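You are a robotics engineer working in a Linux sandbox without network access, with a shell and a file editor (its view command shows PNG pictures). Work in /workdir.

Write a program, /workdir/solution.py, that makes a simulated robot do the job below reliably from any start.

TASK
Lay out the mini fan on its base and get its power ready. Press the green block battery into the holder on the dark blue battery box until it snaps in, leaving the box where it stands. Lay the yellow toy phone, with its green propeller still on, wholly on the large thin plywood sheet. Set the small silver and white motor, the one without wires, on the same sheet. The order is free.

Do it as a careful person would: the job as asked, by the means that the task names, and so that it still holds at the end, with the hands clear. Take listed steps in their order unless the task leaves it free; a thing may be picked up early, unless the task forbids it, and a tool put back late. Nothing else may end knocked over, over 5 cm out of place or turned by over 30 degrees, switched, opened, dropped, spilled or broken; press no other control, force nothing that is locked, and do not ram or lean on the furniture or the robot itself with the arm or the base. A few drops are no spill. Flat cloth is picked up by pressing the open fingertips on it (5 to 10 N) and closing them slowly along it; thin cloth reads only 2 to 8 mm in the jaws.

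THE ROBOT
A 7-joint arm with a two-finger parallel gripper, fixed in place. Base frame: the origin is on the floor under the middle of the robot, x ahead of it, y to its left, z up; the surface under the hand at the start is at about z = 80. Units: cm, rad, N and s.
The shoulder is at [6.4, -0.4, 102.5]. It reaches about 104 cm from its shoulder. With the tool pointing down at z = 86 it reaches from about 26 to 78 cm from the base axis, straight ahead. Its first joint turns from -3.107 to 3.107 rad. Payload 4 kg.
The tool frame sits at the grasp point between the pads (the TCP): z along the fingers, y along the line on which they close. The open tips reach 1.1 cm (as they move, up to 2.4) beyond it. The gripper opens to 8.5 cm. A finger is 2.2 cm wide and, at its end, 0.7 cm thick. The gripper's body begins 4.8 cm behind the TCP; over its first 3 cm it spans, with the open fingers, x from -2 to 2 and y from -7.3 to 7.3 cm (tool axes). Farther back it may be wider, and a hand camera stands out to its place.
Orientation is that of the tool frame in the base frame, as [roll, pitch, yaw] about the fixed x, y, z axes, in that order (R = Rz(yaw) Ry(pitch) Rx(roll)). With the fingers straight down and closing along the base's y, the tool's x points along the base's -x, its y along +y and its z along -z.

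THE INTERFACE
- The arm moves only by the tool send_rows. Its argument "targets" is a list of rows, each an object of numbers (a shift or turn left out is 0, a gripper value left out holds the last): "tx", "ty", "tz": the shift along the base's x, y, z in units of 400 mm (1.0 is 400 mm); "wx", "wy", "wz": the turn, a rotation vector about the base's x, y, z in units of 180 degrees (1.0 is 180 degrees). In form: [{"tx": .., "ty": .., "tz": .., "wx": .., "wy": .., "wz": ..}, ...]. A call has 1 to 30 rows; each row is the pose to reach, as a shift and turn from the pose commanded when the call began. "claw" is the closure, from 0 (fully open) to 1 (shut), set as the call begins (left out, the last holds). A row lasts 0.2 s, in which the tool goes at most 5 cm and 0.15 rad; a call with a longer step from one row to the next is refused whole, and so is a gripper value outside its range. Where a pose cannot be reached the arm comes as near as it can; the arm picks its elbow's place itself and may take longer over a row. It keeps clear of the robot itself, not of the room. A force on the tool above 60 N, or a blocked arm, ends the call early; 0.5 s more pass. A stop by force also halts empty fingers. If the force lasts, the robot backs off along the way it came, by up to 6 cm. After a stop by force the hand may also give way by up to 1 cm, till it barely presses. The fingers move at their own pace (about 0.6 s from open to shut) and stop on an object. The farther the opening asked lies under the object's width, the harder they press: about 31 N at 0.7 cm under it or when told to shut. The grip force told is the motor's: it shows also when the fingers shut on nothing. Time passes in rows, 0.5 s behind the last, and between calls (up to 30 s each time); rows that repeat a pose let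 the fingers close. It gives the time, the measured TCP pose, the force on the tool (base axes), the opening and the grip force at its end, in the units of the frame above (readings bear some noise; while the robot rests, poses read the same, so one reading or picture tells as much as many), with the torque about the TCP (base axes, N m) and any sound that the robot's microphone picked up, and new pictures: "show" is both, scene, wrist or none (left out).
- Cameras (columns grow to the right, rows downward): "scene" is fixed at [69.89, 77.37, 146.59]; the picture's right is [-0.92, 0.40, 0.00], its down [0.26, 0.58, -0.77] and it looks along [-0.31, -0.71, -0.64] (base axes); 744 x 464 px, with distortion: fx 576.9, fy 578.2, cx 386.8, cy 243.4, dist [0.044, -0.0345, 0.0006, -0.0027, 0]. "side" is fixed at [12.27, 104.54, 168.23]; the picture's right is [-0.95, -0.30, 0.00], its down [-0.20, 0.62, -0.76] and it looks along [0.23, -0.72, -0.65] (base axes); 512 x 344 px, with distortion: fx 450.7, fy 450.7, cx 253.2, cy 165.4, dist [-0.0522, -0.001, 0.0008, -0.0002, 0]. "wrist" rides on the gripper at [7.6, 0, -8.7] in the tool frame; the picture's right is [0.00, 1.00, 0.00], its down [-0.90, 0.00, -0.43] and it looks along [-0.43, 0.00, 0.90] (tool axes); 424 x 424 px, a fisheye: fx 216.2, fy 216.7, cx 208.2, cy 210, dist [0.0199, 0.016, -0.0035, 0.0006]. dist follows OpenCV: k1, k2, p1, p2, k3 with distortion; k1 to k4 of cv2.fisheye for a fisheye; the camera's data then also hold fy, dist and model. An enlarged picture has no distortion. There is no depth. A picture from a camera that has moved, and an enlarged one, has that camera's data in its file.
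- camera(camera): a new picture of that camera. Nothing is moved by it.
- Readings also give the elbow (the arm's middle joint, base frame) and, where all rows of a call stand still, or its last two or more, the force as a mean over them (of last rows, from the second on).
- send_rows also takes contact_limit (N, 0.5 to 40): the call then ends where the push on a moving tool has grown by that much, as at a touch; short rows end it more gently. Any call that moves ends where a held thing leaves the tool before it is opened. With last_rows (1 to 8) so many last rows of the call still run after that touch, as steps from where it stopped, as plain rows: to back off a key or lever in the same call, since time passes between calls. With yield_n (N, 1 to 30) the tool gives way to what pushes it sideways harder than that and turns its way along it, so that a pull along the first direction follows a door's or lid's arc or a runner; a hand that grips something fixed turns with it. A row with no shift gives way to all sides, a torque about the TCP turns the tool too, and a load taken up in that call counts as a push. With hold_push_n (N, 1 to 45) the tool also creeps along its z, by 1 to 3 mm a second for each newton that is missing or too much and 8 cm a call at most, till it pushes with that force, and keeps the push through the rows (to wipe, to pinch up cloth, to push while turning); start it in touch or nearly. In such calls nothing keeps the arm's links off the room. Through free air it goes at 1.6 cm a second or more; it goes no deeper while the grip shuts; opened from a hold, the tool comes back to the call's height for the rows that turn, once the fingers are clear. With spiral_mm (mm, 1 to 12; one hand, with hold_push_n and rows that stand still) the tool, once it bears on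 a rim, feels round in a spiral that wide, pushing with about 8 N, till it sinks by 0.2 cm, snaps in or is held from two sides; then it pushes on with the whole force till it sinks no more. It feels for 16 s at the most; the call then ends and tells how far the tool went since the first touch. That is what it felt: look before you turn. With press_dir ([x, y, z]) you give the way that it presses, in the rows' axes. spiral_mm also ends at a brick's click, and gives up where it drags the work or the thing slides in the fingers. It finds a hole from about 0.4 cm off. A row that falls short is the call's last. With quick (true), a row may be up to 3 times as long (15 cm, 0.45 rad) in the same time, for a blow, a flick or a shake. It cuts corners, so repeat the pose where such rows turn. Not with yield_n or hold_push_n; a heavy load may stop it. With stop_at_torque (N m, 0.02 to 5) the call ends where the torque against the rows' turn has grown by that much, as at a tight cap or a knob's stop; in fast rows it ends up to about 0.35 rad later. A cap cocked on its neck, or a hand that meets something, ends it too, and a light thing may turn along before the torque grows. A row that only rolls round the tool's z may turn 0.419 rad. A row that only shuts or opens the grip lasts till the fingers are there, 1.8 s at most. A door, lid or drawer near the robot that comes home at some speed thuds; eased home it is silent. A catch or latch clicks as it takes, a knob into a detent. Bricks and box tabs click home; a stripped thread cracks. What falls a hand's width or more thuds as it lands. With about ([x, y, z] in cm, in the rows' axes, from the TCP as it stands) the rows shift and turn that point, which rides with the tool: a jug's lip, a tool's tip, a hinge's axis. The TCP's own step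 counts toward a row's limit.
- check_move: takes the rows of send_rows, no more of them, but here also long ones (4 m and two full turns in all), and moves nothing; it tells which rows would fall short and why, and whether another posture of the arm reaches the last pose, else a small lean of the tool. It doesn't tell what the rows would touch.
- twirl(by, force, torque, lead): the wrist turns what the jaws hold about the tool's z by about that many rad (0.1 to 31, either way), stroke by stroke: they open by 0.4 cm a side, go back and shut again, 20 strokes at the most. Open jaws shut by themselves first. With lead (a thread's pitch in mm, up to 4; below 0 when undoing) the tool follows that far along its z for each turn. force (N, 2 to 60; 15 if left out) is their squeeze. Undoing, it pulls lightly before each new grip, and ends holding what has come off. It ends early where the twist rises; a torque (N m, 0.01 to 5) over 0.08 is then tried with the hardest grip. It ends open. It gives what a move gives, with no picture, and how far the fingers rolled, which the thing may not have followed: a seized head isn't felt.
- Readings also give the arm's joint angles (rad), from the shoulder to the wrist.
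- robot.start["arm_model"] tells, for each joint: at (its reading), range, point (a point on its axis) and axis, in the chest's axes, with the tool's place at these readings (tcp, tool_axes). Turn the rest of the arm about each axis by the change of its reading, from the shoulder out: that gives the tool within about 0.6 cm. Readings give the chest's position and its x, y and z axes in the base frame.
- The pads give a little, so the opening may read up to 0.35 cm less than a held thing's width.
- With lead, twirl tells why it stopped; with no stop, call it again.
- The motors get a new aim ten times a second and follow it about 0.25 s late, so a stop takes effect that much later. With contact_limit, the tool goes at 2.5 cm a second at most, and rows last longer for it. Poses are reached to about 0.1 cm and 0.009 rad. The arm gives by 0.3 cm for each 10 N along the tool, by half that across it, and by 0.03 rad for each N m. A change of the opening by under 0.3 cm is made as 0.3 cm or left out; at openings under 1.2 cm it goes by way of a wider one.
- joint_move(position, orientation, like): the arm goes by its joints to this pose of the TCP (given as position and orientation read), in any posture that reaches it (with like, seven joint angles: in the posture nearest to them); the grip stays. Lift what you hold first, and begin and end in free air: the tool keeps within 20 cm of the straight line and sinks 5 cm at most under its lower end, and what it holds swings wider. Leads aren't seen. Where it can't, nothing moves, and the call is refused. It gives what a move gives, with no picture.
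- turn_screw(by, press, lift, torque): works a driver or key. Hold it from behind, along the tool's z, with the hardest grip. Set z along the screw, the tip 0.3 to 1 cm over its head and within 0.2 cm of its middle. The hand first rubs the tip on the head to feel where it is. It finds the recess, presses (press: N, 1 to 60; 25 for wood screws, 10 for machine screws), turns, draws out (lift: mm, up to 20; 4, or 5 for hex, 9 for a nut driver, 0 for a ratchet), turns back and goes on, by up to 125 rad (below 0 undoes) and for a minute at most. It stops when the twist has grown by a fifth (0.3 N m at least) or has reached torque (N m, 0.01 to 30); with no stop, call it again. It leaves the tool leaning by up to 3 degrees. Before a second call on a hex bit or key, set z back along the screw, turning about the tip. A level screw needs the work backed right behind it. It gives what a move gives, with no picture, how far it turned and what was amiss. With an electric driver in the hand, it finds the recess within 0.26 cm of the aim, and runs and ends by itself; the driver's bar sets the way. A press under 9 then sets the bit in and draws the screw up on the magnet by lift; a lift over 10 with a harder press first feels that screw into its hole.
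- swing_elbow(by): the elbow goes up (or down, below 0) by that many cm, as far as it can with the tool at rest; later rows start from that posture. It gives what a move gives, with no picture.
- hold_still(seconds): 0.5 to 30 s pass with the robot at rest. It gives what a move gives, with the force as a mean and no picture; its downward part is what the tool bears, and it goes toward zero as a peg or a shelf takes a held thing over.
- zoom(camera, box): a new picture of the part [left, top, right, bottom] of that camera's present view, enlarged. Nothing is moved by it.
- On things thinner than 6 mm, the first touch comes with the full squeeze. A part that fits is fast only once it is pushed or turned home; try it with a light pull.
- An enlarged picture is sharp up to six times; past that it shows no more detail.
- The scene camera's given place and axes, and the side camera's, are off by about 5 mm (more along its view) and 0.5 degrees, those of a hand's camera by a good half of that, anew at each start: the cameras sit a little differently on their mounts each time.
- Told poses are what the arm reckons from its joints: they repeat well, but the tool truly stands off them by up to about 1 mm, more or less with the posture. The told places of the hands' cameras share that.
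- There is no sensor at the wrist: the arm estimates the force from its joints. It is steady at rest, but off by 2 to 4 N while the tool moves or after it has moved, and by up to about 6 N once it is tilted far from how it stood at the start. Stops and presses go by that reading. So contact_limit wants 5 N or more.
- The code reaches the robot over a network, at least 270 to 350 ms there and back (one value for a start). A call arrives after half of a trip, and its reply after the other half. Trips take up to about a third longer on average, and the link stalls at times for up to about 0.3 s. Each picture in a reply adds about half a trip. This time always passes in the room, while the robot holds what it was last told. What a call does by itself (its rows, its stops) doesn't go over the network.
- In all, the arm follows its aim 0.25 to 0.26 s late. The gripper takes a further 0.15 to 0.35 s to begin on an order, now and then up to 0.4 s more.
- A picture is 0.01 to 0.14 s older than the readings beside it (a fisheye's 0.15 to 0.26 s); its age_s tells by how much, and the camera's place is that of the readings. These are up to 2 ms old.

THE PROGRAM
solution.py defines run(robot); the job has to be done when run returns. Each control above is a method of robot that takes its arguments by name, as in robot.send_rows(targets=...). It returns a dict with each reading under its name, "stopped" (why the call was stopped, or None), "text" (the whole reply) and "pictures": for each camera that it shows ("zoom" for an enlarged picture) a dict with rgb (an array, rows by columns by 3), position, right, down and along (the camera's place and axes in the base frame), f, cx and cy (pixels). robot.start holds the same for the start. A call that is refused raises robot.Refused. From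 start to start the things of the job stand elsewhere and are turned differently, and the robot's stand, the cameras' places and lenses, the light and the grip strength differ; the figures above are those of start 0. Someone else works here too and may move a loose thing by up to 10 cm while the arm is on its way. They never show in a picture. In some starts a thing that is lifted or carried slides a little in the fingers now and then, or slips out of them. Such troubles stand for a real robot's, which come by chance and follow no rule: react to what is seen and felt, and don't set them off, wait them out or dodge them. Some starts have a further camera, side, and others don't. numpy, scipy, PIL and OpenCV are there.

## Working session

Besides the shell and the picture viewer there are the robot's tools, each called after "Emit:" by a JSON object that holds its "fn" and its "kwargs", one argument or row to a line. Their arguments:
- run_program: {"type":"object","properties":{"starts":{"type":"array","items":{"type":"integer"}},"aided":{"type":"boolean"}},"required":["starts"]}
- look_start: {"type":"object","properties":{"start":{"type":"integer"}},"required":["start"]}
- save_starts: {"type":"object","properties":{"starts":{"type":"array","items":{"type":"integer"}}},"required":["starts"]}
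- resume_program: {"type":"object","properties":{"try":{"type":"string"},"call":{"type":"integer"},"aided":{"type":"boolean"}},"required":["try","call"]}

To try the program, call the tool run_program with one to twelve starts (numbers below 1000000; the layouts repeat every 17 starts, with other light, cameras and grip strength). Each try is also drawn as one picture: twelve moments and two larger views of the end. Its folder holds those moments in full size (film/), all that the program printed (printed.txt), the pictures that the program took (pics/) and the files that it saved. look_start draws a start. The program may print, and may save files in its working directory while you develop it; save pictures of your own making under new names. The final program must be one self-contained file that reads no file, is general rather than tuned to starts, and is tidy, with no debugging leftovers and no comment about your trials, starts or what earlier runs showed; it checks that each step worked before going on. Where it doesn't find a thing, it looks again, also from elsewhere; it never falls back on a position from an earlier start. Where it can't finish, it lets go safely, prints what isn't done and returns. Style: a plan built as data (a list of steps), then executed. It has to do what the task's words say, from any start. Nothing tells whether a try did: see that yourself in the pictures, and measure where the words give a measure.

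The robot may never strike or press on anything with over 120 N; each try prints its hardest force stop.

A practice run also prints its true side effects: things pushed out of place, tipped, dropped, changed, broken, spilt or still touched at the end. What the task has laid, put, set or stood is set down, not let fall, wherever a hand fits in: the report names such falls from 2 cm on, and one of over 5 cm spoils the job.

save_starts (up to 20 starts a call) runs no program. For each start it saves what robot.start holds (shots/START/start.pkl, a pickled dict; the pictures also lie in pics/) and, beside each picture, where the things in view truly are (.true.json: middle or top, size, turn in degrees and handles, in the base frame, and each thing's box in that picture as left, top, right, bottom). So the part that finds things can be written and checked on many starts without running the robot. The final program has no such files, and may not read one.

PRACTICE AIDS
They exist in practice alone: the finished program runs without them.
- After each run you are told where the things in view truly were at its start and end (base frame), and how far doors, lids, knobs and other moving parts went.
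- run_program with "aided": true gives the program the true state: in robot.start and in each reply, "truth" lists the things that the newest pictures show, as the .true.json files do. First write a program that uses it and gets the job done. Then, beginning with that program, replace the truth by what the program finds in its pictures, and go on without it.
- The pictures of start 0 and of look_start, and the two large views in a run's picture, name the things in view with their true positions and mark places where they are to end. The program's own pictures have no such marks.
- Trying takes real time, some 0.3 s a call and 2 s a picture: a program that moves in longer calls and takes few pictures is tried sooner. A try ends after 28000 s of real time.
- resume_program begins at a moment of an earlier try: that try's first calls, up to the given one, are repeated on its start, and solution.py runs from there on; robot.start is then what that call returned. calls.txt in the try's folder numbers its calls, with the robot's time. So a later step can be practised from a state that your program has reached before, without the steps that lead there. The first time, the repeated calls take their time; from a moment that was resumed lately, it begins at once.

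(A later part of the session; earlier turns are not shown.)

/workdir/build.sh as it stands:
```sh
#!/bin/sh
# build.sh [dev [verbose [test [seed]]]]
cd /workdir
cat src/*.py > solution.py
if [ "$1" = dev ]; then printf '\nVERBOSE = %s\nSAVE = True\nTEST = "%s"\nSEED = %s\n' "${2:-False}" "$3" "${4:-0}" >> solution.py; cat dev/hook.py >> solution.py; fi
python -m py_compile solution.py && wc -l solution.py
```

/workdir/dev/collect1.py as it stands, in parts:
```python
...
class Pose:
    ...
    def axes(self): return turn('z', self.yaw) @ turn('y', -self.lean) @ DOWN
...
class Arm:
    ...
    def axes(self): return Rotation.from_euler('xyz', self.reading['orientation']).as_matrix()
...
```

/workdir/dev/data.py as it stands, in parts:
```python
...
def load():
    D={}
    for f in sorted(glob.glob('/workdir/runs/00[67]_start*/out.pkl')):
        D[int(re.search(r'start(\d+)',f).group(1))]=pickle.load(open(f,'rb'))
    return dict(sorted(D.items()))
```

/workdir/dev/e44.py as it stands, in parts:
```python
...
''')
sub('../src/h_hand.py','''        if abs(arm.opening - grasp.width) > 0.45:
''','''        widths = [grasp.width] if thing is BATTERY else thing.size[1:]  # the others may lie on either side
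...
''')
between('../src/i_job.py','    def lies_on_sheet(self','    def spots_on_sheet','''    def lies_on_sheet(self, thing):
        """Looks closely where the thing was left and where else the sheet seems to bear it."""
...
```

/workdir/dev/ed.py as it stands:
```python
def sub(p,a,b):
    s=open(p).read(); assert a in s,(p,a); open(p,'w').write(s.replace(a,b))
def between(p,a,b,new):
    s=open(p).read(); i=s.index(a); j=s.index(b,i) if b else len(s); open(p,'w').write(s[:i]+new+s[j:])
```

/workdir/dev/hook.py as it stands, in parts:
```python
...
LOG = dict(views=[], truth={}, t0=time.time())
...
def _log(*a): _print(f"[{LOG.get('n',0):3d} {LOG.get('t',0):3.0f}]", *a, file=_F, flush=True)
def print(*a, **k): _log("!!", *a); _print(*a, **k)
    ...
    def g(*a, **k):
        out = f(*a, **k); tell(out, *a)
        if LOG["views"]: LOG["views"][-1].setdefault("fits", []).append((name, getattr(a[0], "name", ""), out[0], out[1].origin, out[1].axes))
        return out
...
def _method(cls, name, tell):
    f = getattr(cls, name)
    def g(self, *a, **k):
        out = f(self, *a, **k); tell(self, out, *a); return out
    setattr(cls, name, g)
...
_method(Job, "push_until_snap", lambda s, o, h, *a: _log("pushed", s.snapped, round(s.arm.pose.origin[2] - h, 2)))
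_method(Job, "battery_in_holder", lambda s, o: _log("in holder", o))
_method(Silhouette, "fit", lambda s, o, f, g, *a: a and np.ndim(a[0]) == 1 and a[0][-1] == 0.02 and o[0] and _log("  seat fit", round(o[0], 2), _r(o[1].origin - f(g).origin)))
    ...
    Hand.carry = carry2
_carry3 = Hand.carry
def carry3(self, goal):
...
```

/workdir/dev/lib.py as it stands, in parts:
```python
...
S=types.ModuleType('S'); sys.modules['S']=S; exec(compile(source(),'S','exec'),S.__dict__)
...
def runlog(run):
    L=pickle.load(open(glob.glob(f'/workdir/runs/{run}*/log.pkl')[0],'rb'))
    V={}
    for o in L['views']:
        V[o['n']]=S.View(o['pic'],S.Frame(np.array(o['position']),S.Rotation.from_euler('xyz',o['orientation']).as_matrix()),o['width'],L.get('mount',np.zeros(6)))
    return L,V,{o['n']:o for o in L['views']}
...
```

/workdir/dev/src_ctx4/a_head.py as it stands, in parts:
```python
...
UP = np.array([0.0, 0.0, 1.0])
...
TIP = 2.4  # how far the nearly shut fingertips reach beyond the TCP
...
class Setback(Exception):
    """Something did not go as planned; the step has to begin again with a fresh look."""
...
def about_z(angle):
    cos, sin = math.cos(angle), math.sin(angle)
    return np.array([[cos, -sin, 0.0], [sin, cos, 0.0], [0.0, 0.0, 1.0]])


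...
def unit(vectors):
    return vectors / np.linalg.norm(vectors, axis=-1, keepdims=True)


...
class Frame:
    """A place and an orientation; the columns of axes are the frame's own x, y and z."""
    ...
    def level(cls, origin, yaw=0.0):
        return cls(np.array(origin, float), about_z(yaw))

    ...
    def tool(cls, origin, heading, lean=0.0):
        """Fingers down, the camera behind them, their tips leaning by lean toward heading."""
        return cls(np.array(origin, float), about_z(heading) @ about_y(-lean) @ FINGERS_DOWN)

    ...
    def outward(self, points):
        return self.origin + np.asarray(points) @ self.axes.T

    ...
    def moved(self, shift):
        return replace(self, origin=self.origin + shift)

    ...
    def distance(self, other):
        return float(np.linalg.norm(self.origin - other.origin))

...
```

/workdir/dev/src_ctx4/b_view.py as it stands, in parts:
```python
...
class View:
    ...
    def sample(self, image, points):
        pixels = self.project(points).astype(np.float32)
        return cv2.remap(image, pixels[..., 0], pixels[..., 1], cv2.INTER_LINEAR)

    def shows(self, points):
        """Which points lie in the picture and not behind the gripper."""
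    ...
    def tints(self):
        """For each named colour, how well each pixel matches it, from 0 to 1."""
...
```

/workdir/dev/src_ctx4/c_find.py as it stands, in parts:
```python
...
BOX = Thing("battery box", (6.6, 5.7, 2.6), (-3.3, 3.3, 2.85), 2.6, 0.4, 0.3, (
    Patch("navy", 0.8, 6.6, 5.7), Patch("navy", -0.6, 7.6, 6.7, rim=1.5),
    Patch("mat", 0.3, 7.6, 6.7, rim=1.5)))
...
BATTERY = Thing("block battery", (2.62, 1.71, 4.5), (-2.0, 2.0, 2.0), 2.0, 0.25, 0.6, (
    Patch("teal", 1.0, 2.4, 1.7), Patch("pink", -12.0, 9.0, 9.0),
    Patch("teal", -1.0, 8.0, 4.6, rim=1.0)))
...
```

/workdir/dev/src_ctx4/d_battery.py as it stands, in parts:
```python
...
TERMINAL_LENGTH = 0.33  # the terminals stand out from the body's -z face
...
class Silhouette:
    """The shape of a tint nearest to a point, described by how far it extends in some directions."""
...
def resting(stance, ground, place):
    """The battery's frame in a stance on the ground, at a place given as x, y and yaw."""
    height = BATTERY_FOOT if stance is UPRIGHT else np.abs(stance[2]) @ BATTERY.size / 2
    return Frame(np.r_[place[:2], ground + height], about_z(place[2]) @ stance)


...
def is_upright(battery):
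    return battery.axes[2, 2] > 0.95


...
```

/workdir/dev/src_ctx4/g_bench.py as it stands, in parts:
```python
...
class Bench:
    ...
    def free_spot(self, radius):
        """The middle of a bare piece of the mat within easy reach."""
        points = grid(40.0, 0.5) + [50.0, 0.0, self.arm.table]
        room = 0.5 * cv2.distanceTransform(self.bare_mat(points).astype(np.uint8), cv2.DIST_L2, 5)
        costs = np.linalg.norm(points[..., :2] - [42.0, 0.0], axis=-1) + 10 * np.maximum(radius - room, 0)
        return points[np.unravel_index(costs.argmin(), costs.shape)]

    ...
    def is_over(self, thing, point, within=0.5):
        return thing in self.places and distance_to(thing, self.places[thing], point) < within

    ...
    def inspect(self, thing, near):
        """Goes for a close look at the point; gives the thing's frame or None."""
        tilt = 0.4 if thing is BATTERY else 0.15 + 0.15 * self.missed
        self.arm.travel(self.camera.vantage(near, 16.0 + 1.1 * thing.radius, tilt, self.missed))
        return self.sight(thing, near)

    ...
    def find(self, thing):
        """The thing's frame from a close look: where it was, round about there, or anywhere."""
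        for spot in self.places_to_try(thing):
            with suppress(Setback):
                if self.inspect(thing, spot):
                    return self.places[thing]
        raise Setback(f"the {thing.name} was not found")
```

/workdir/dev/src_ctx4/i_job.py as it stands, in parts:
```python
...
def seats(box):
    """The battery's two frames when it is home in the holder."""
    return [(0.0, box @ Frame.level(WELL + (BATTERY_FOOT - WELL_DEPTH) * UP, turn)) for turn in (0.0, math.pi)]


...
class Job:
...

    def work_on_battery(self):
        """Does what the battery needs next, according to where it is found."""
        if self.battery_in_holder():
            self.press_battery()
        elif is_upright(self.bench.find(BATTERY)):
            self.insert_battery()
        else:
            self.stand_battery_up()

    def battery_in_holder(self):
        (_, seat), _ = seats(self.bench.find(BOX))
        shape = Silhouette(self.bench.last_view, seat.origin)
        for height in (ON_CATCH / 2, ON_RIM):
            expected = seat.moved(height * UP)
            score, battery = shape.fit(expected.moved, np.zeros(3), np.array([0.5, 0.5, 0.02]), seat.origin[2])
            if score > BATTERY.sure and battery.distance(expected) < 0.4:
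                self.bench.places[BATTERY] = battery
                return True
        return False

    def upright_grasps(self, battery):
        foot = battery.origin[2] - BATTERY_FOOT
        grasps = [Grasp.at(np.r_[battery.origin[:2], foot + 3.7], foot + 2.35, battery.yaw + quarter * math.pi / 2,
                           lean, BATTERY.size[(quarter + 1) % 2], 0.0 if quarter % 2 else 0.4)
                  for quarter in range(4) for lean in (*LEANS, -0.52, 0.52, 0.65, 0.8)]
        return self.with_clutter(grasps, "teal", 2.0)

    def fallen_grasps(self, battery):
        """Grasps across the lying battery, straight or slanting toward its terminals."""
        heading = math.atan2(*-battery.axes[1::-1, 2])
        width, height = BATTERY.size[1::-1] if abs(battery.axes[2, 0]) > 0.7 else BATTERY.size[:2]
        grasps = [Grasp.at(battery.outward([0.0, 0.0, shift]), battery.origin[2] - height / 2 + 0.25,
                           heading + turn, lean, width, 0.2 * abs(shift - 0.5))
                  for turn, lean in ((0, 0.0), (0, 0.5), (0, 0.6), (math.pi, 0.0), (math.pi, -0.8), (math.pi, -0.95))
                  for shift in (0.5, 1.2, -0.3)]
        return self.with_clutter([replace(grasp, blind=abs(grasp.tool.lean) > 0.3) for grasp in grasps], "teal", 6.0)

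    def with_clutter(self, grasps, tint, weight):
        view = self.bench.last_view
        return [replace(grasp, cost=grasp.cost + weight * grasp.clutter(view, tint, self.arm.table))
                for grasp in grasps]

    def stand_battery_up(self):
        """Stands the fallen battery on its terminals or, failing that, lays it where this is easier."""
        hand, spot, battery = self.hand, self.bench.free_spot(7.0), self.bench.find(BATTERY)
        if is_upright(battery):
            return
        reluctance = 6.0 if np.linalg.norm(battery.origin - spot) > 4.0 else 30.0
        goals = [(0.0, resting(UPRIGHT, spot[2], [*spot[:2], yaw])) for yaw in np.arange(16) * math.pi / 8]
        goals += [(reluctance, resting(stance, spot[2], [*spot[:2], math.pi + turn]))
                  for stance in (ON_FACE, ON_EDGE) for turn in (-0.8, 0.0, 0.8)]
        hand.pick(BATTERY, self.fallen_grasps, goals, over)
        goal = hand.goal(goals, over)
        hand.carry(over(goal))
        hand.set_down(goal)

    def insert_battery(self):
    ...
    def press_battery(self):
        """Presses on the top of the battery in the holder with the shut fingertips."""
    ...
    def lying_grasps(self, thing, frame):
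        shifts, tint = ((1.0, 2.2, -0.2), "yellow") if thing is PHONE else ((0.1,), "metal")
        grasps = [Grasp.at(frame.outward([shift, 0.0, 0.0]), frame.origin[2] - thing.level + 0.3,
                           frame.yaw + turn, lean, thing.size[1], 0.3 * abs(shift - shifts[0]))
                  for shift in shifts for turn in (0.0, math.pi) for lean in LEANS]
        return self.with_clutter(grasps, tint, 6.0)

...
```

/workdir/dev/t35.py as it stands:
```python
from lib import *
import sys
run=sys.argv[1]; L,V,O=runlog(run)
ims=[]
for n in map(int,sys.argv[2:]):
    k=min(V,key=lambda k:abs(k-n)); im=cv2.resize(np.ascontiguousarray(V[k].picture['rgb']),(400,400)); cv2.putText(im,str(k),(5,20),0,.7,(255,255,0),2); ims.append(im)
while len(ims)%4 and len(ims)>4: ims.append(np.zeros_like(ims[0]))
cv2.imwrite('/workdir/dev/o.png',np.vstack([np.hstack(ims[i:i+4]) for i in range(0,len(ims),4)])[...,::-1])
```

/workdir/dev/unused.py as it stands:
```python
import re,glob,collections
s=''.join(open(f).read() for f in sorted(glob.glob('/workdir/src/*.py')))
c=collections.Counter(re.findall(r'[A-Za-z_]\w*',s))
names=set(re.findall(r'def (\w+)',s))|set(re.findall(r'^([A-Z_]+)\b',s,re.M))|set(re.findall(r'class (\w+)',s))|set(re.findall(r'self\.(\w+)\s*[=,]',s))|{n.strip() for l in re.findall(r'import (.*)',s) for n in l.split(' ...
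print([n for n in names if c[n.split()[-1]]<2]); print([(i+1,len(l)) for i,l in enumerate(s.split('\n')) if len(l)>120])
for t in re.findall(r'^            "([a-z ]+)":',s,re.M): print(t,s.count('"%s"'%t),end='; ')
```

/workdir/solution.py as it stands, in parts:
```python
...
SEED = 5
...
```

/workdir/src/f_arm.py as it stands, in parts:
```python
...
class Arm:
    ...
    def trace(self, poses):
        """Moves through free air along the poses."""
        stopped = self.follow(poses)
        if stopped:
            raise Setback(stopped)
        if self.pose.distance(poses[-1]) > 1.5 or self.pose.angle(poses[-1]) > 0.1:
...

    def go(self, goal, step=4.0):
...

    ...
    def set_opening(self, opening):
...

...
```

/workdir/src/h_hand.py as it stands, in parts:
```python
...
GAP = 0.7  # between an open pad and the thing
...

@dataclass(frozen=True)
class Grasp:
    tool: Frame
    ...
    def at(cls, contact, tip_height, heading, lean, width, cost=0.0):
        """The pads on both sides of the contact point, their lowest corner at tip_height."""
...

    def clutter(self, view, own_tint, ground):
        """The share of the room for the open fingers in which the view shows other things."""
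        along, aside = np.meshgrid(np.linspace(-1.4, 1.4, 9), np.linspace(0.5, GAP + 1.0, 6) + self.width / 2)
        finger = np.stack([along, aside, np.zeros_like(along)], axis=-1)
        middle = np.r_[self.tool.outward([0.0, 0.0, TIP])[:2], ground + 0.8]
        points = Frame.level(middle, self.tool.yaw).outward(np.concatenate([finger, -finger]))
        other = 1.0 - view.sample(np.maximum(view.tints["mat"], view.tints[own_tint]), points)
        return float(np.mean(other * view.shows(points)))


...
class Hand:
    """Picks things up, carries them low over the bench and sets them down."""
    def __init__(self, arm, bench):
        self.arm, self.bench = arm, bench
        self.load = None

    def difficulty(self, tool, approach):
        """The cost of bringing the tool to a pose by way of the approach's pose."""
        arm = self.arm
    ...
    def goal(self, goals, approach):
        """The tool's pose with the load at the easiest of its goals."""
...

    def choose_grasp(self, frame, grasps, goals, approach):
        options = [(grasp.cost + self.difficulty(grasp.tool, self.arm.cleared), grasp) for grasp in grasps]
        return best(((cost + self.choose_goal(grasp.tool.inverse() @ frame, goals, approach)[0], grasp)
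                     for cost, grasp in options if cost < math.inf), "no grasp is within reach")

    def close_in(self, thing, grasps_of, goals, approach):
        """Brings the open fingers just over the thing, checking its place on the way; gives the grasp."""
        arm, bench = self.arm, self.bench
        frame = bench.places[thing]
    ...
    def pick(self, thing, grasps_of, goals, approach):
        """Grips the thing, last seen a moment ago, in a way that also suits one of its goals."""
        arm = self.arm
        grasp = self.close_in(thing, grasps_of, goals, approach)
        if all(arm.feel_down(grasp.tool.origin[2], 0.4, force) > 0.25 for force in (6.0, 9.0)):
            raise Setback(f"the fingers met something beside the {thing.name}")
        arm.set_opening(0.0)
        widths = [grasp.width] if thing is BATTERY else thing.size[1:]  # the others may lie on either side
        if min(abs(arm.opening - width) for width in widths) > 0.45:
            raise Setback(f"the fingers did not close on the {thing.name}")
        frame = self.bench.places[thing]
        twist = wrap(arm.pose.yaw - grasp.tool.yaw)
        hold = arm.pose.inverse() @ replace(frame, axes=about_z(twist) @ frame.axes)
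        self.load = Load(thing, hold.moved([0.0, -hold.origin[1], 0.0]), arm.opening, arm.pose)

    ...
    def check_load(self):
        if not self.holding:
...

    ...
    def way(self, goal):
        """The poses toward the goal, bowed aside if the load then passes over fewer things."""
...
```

View /workdir/runs/022_start2101/film.png

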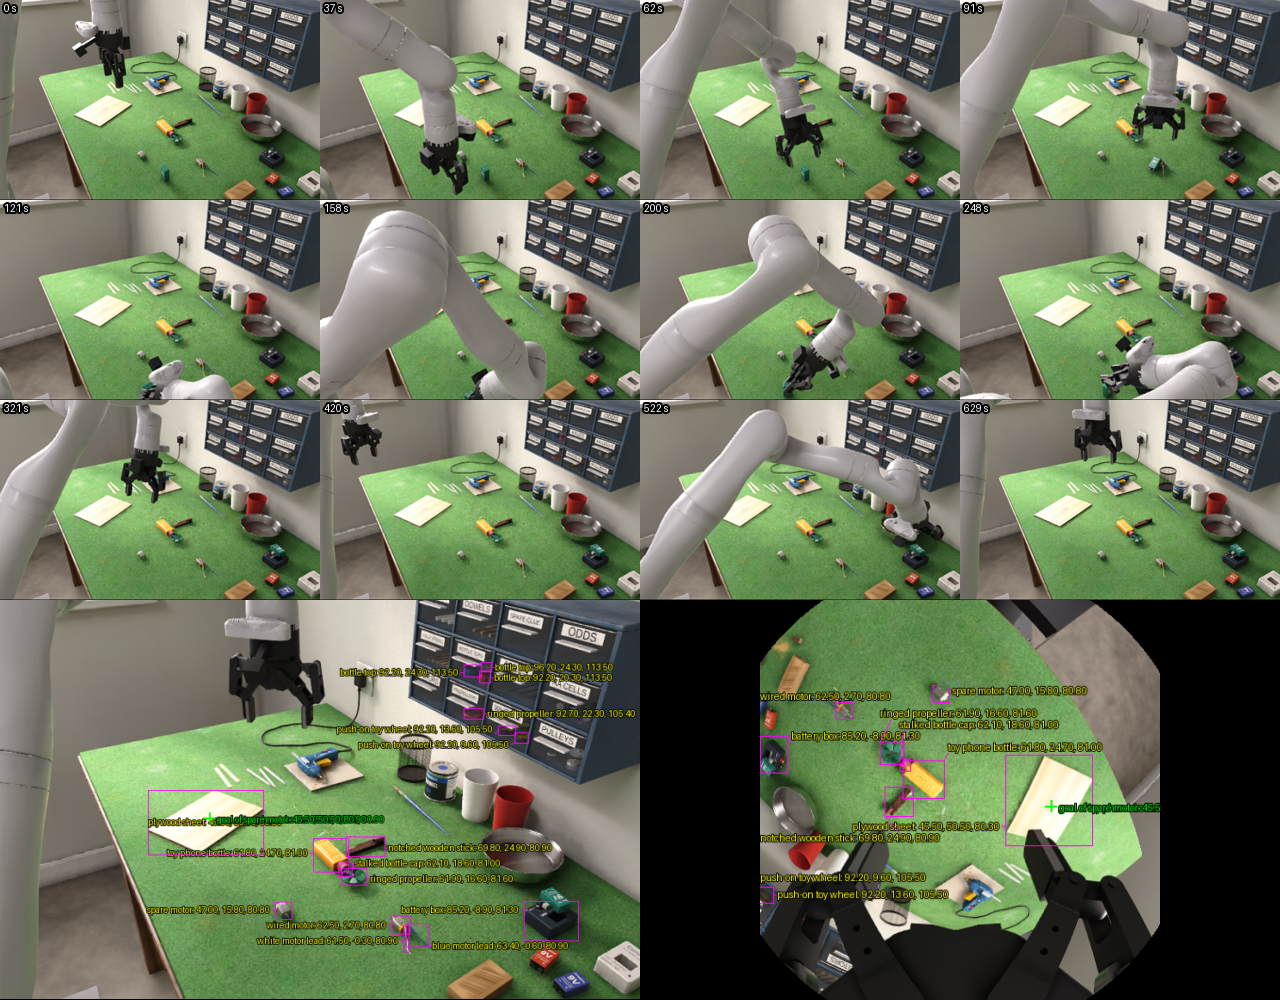

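```bash
cd /workdir && python - <<'E'
import sys; sys.path.insert(0,'dev')
from ed import sub, between
p='src/i_job.py'
between(p,'    def work_on_battery(self):','        shape = Silhouette(self.bench.last_view, seat.origin)','''    def work_on_battery(self):
        """Does what the battery needs next, according to where it is found."""
        bench = self.bench
        if BATTERY in bench.places and bench.is_over(BOX, bench.places[BATTERY].origin, 1.5):
            box = bench.inspect(BOX, bench.places[BOX].origin)  # no search: the battery may hide its print
        else:
            box = bench.find(BOX)
        if box and self.battery_in_holder(box):
            self.press_battery()
        elif is_upright(bench.find(BATTERY)):
            self.insert_battery()
        else:
            self.stand_battery_up()

    def battery_in_holder(self, box):
        (_, seat), _ = seats(box)
''')
between(p,'    def fallen_grasps(self, battery):','    def with_clutter(','''    def fallen_grasps(self, battery):
        """Grasps across the lying battery that suit standing it up, and others that can only move it."""
        heading = math.atan2(*-battery.axes[1::-1, 2])
        width, height = BATTERY.size[1::-1] if abs(battery.axes[2, 0]) > 0.7 else BATTERY.size[:2]
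        length, tip_height = BATTERY.size[2] + TERMINAL_LENGTH, battery.origin[2] - height / 2 + 0.25
        grasps = [Grasp.at(battery.outward([0.0, 0.0, shift]), tip_height, heading + turn, lean, width,
                           0.2 * abs(shift - 0.5))
                  for turn, lean in ((0, 0.0), (0, 0.5), (0, 0.6), (math.pi, 0.0), (math.pi, -0.8), (math.pi, -0.95))
                  for shift in (0.5, 1.2, -0.3)]
        grasps += [Grasp.at(battery.outward([0.0, 0.0, -TERMINAL_LENGTH / 2]), tip_height,
                            heading + quarter * math.pi / 2, lean, length if quarter % 2 else width, 1.0)
                   for quarter in range(4) for lean in (0.0, -0.5, 0.5, -0.8, 0.8, -1.0)]
        return self.with_clutter([replace(grasp, blind=abs(grasp.tool.lean) > 0.3) for grasp in grasps], "teal", 14.0)

''')
p='src/h_hand.py'
sub(p,'''        self.load = None

    def difficulty''','''        self.load = None
        self.blocked = []  # the tool's poses that the fingers could not get down to

    def difficulty''')
sub(p,'''    def choose_grasp(self, frame, grasps, goals, approach):
        options = [(grasp.cost + self.difficulty(grasp.tool, self.arm.cleared), grasp) for grasp in grasps]
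''','''    def choose_grasp(self, frame, grasps, goals, approach):
        def times_blocked(tool):
            return sum(tool.distance(other) < 3.0 and abs(math.sin(tool.yaw - other.yaw)) < 0.4
                       for other in self.blocked)

        options = [(grasp.cost + self.difficulty(grasp.tool, self.arm.cleared) + 8.0 * times_blocked(grasp.tool), grasp)
                   for grasp in grasps]
''')
sub(p,'''            raise Setback(f"the fingers met something beside''','''            self.blocked.append(grasp.tool)
            raise Setback(f"the fingers met something beside''')

p='dev/hook.py'
sub(p,'_method(Job, "battery_in_holder", lambda s, o: _log("in holder", o))','_method(Job, "battery_in_holder", lambda s, o, b: _log("in holder", o))')
sub(p,'''_carry3 = Hand.carry''','''if "onbox" in _TEST:
    _carry4 = Hand.carry
    def carry4(self, goal):
        if self.load.thing is BATTERY and not LOG.get("dropped"):
            LOG["dropped"] = True
            rng = np.random.default_rng(int(1000 * abs(self.bench.places[BOX].origin[0])) + SEED)
            p = self.arm.pose
            self.arm.go(p.moved((goal.origin[2] - p.origin[2]) * UP), 2.5)
            w = self.way(goal); d = rng.uniform(-3, 9)
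            k = max([0] + [i for i, q in enumerate(w) if q.distance(goal) > d]); self.arm.trace(w[:k + 1]); p = self.arm.pose
            self.arm.go(Frame(p.origin, Rotation.from_rotvec(0.15 * unit(np.r_[rng.normal(size=2), 0])).as_matrix() @ p.axes), 2.5)
            _log("!! DROP: at", round(d, 1)); self.arm.set_opening(5.0); self.check_load()
        _carry4(self, goal)
    Hand.carry = carry4
_carry3 = Hand.carry''')
E
cat > dev/t40.py <<'E'
from lib import *
L,V,O=runlog('022_start2101')
o=O[140]; f=[x for x in o['fits'] if x[2]>0.5][-1]; bat=S.Frame(f[3],f[4]); print(bat.origin,'\n',bat.axes)
import glob
st=pickle.load(open(glob.glob('/workdir/shots/10/start.pkl')[0],'rb'))
class R: start=st
j=S.Job(R); j.arm.table=80.0; j.arm.bench_back=104.0
j.bench.overview=[v for n,v in V.items() if v.picture.get('model')=='fisheye'][:3]; j.bench.last_view=V[140]
print('shoulder',j.arm.shoulder)
spot=j.bench.free_spot(7.0)
import math
for yaw in np.arange(12)*math.pi/6:
    b=S.Frame(bat.origin,S.about_z(yaw)@bat.axes)
    goals=[(0.0,S.resting(S.UPRIGHT,spot[2],[*spot[:2],y])) for y in np.arange(16)*math.pi/8]+[(6,S.resting(s,spot[2],[*spot[:2],math.pi+t])) for s in (S.ON_FACE,S.ON_EDGE) for t in (-.8,0,.8)]
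    try:
        t=time.time(); g=j.hand.choose_grasp(b,j.fallen_grasps(b),goals,S.over); print(round(yaw,2),'head',round(g.tool.yaw,2),'lean',round(g.tool.lean,2),'w',g.width,'cost',round(g.cost,1),round(time.time()-t,2))
    except S.Setback as e: print(round(yaw,2),e)
E
cd dev && python t40.py; python t35.py 022_start2101 136 140 157; cd .. && python dev/unused.py
```

```text
[87.24 -7.7  83.44] 
 [[ 1.    0.   -0.09]
 [-0.09  0.   -1.  ]
 [ 0.    1.    0.  ]]
shoulder [  5.99  -0.02 102.48]
0.0 head 3.05 lean -0.8 w 4.83 cost 9.6 0.04
0.52 head -2.71 lean -0.8 w 4.83 cost 9.7 0.03
1.05 head -0.62 lean 0.8 w 2.62 cost 10.0 0.02
1.57 head 3.05 lean -0.8 w 2.62 cost 11.4 0.01
2.09 head -2.71 lean -0.8 w 2.62 cost 11.6 0.02
2.62 head -0.62 lean 0.8 w 4.83 cost 9.6 0.02
3.14 head 3.05 lean -0.8 w 4.83 cost 9.5 0.01
3.67 head 2.0 lean -0.95 w 2.62 cost 9.0 0.02
4.19 head -0.62 lean 0.6 w 2.62 cost 8.9 0.06
4.71 head 3.05 lean -0.8 w 2.62 cost 10.1 0.04
5.24 head 0.43 lean 0.6 w 2.62 cost 7.6 0.06
5.76 head -0.62 lean 0.8 w 4.83 cost 9.7 0.03
['__matmul__']
[]
mat 8; teal 10; teal or glint 2; amber 2; yellow 6; pink 4; wood 5; metal 7; steel 2; white 4; navy 3; 
```

View /workdir/dev/o.png

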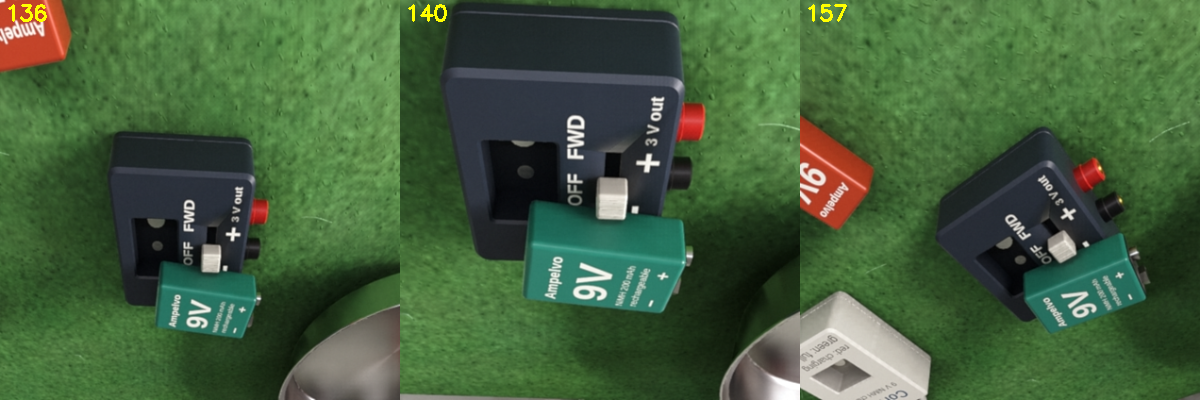

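```bash
cd /workdir && python - <<'E'
import sys; sys.path.insert(0,'dev')
from ed import sub, between
p='src/h_hand.py'
between(p,'    def clutter(self, view, own_tint, ground):','@dataclass(frozen=True)\nclass Load','''    def clutter(self, view, harmless):
        """The share of the room for the open fingertips in which the view shows none of these tints."""
        along, aside = np.meshgrid(np.linspace(-1.4, 1.4, 9), np.linspace(0.5, GAP + 1.0, 6) + self.width / 2)
        finger = np.stack([along, aside, np.zeros_like(along)], axis=-1)
        between = Frame.level(self.tool.outward([0.0, 0.0, TIP]) + 0.4 * UP, self.tool.yaw)
        points = between.outward(np.concatenate([finger, -finger]))
        other = 1.0 - np.max([view.sample(view.tints[tint], points) for tint in harmless], axis=0)
        return float(np.mean(other * view.shows(points)))


''')
p='src/i_job.py'
sub(p,'return self.with_clutter(grasps, "teal", 2.0)','return self.with_clutter(grasps, 2.0, ["teal"])')
sub(p,'''        return self.with_clutter([replace(grasp, blind=abs(grasp.tool.lean) > 0.3) for grasp in grasps], "teal", 14.0)
''','''        on_box = battery.origin[2] > self.arm.table + BOX.size[2]
        return self.with_clutter([replace(grasp, blind=abs(grasp.tool.lean) > 0.3) for grasp in grasps],
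                                 14.0, ["teal", "navy"] if on_box else ["teal"])
''')
between(p,'    def with_clutter(','    def stand_battery_up','''    def with_clutter(self, grasps, weight, harmless):
        return [replace(grasp, cost=grasp.cost + weight * grasp.clutter(self.bench.last_view, ["mat", *harmless]))
                for grasp in grasps]

''')
sub(p,'return self.with_clutter(grasps, tint, 6.0)','return self.with_clutter(grasps, 6.0, [tint])')
E
cd dev && python t40.py | sed -n 6,7p; cd .. && python dev/unused.py | head -2 && ./build.sh dev False "onbox only" 1
```

```text
0.0 head 3.05 lean -0.8 w 4.83 cost 2.6 0.04
0.52 head -2.71 lean -0.8 w 4.83 cost 2.6 0.03
['__matmul__']
[]
1536 solution.py
```

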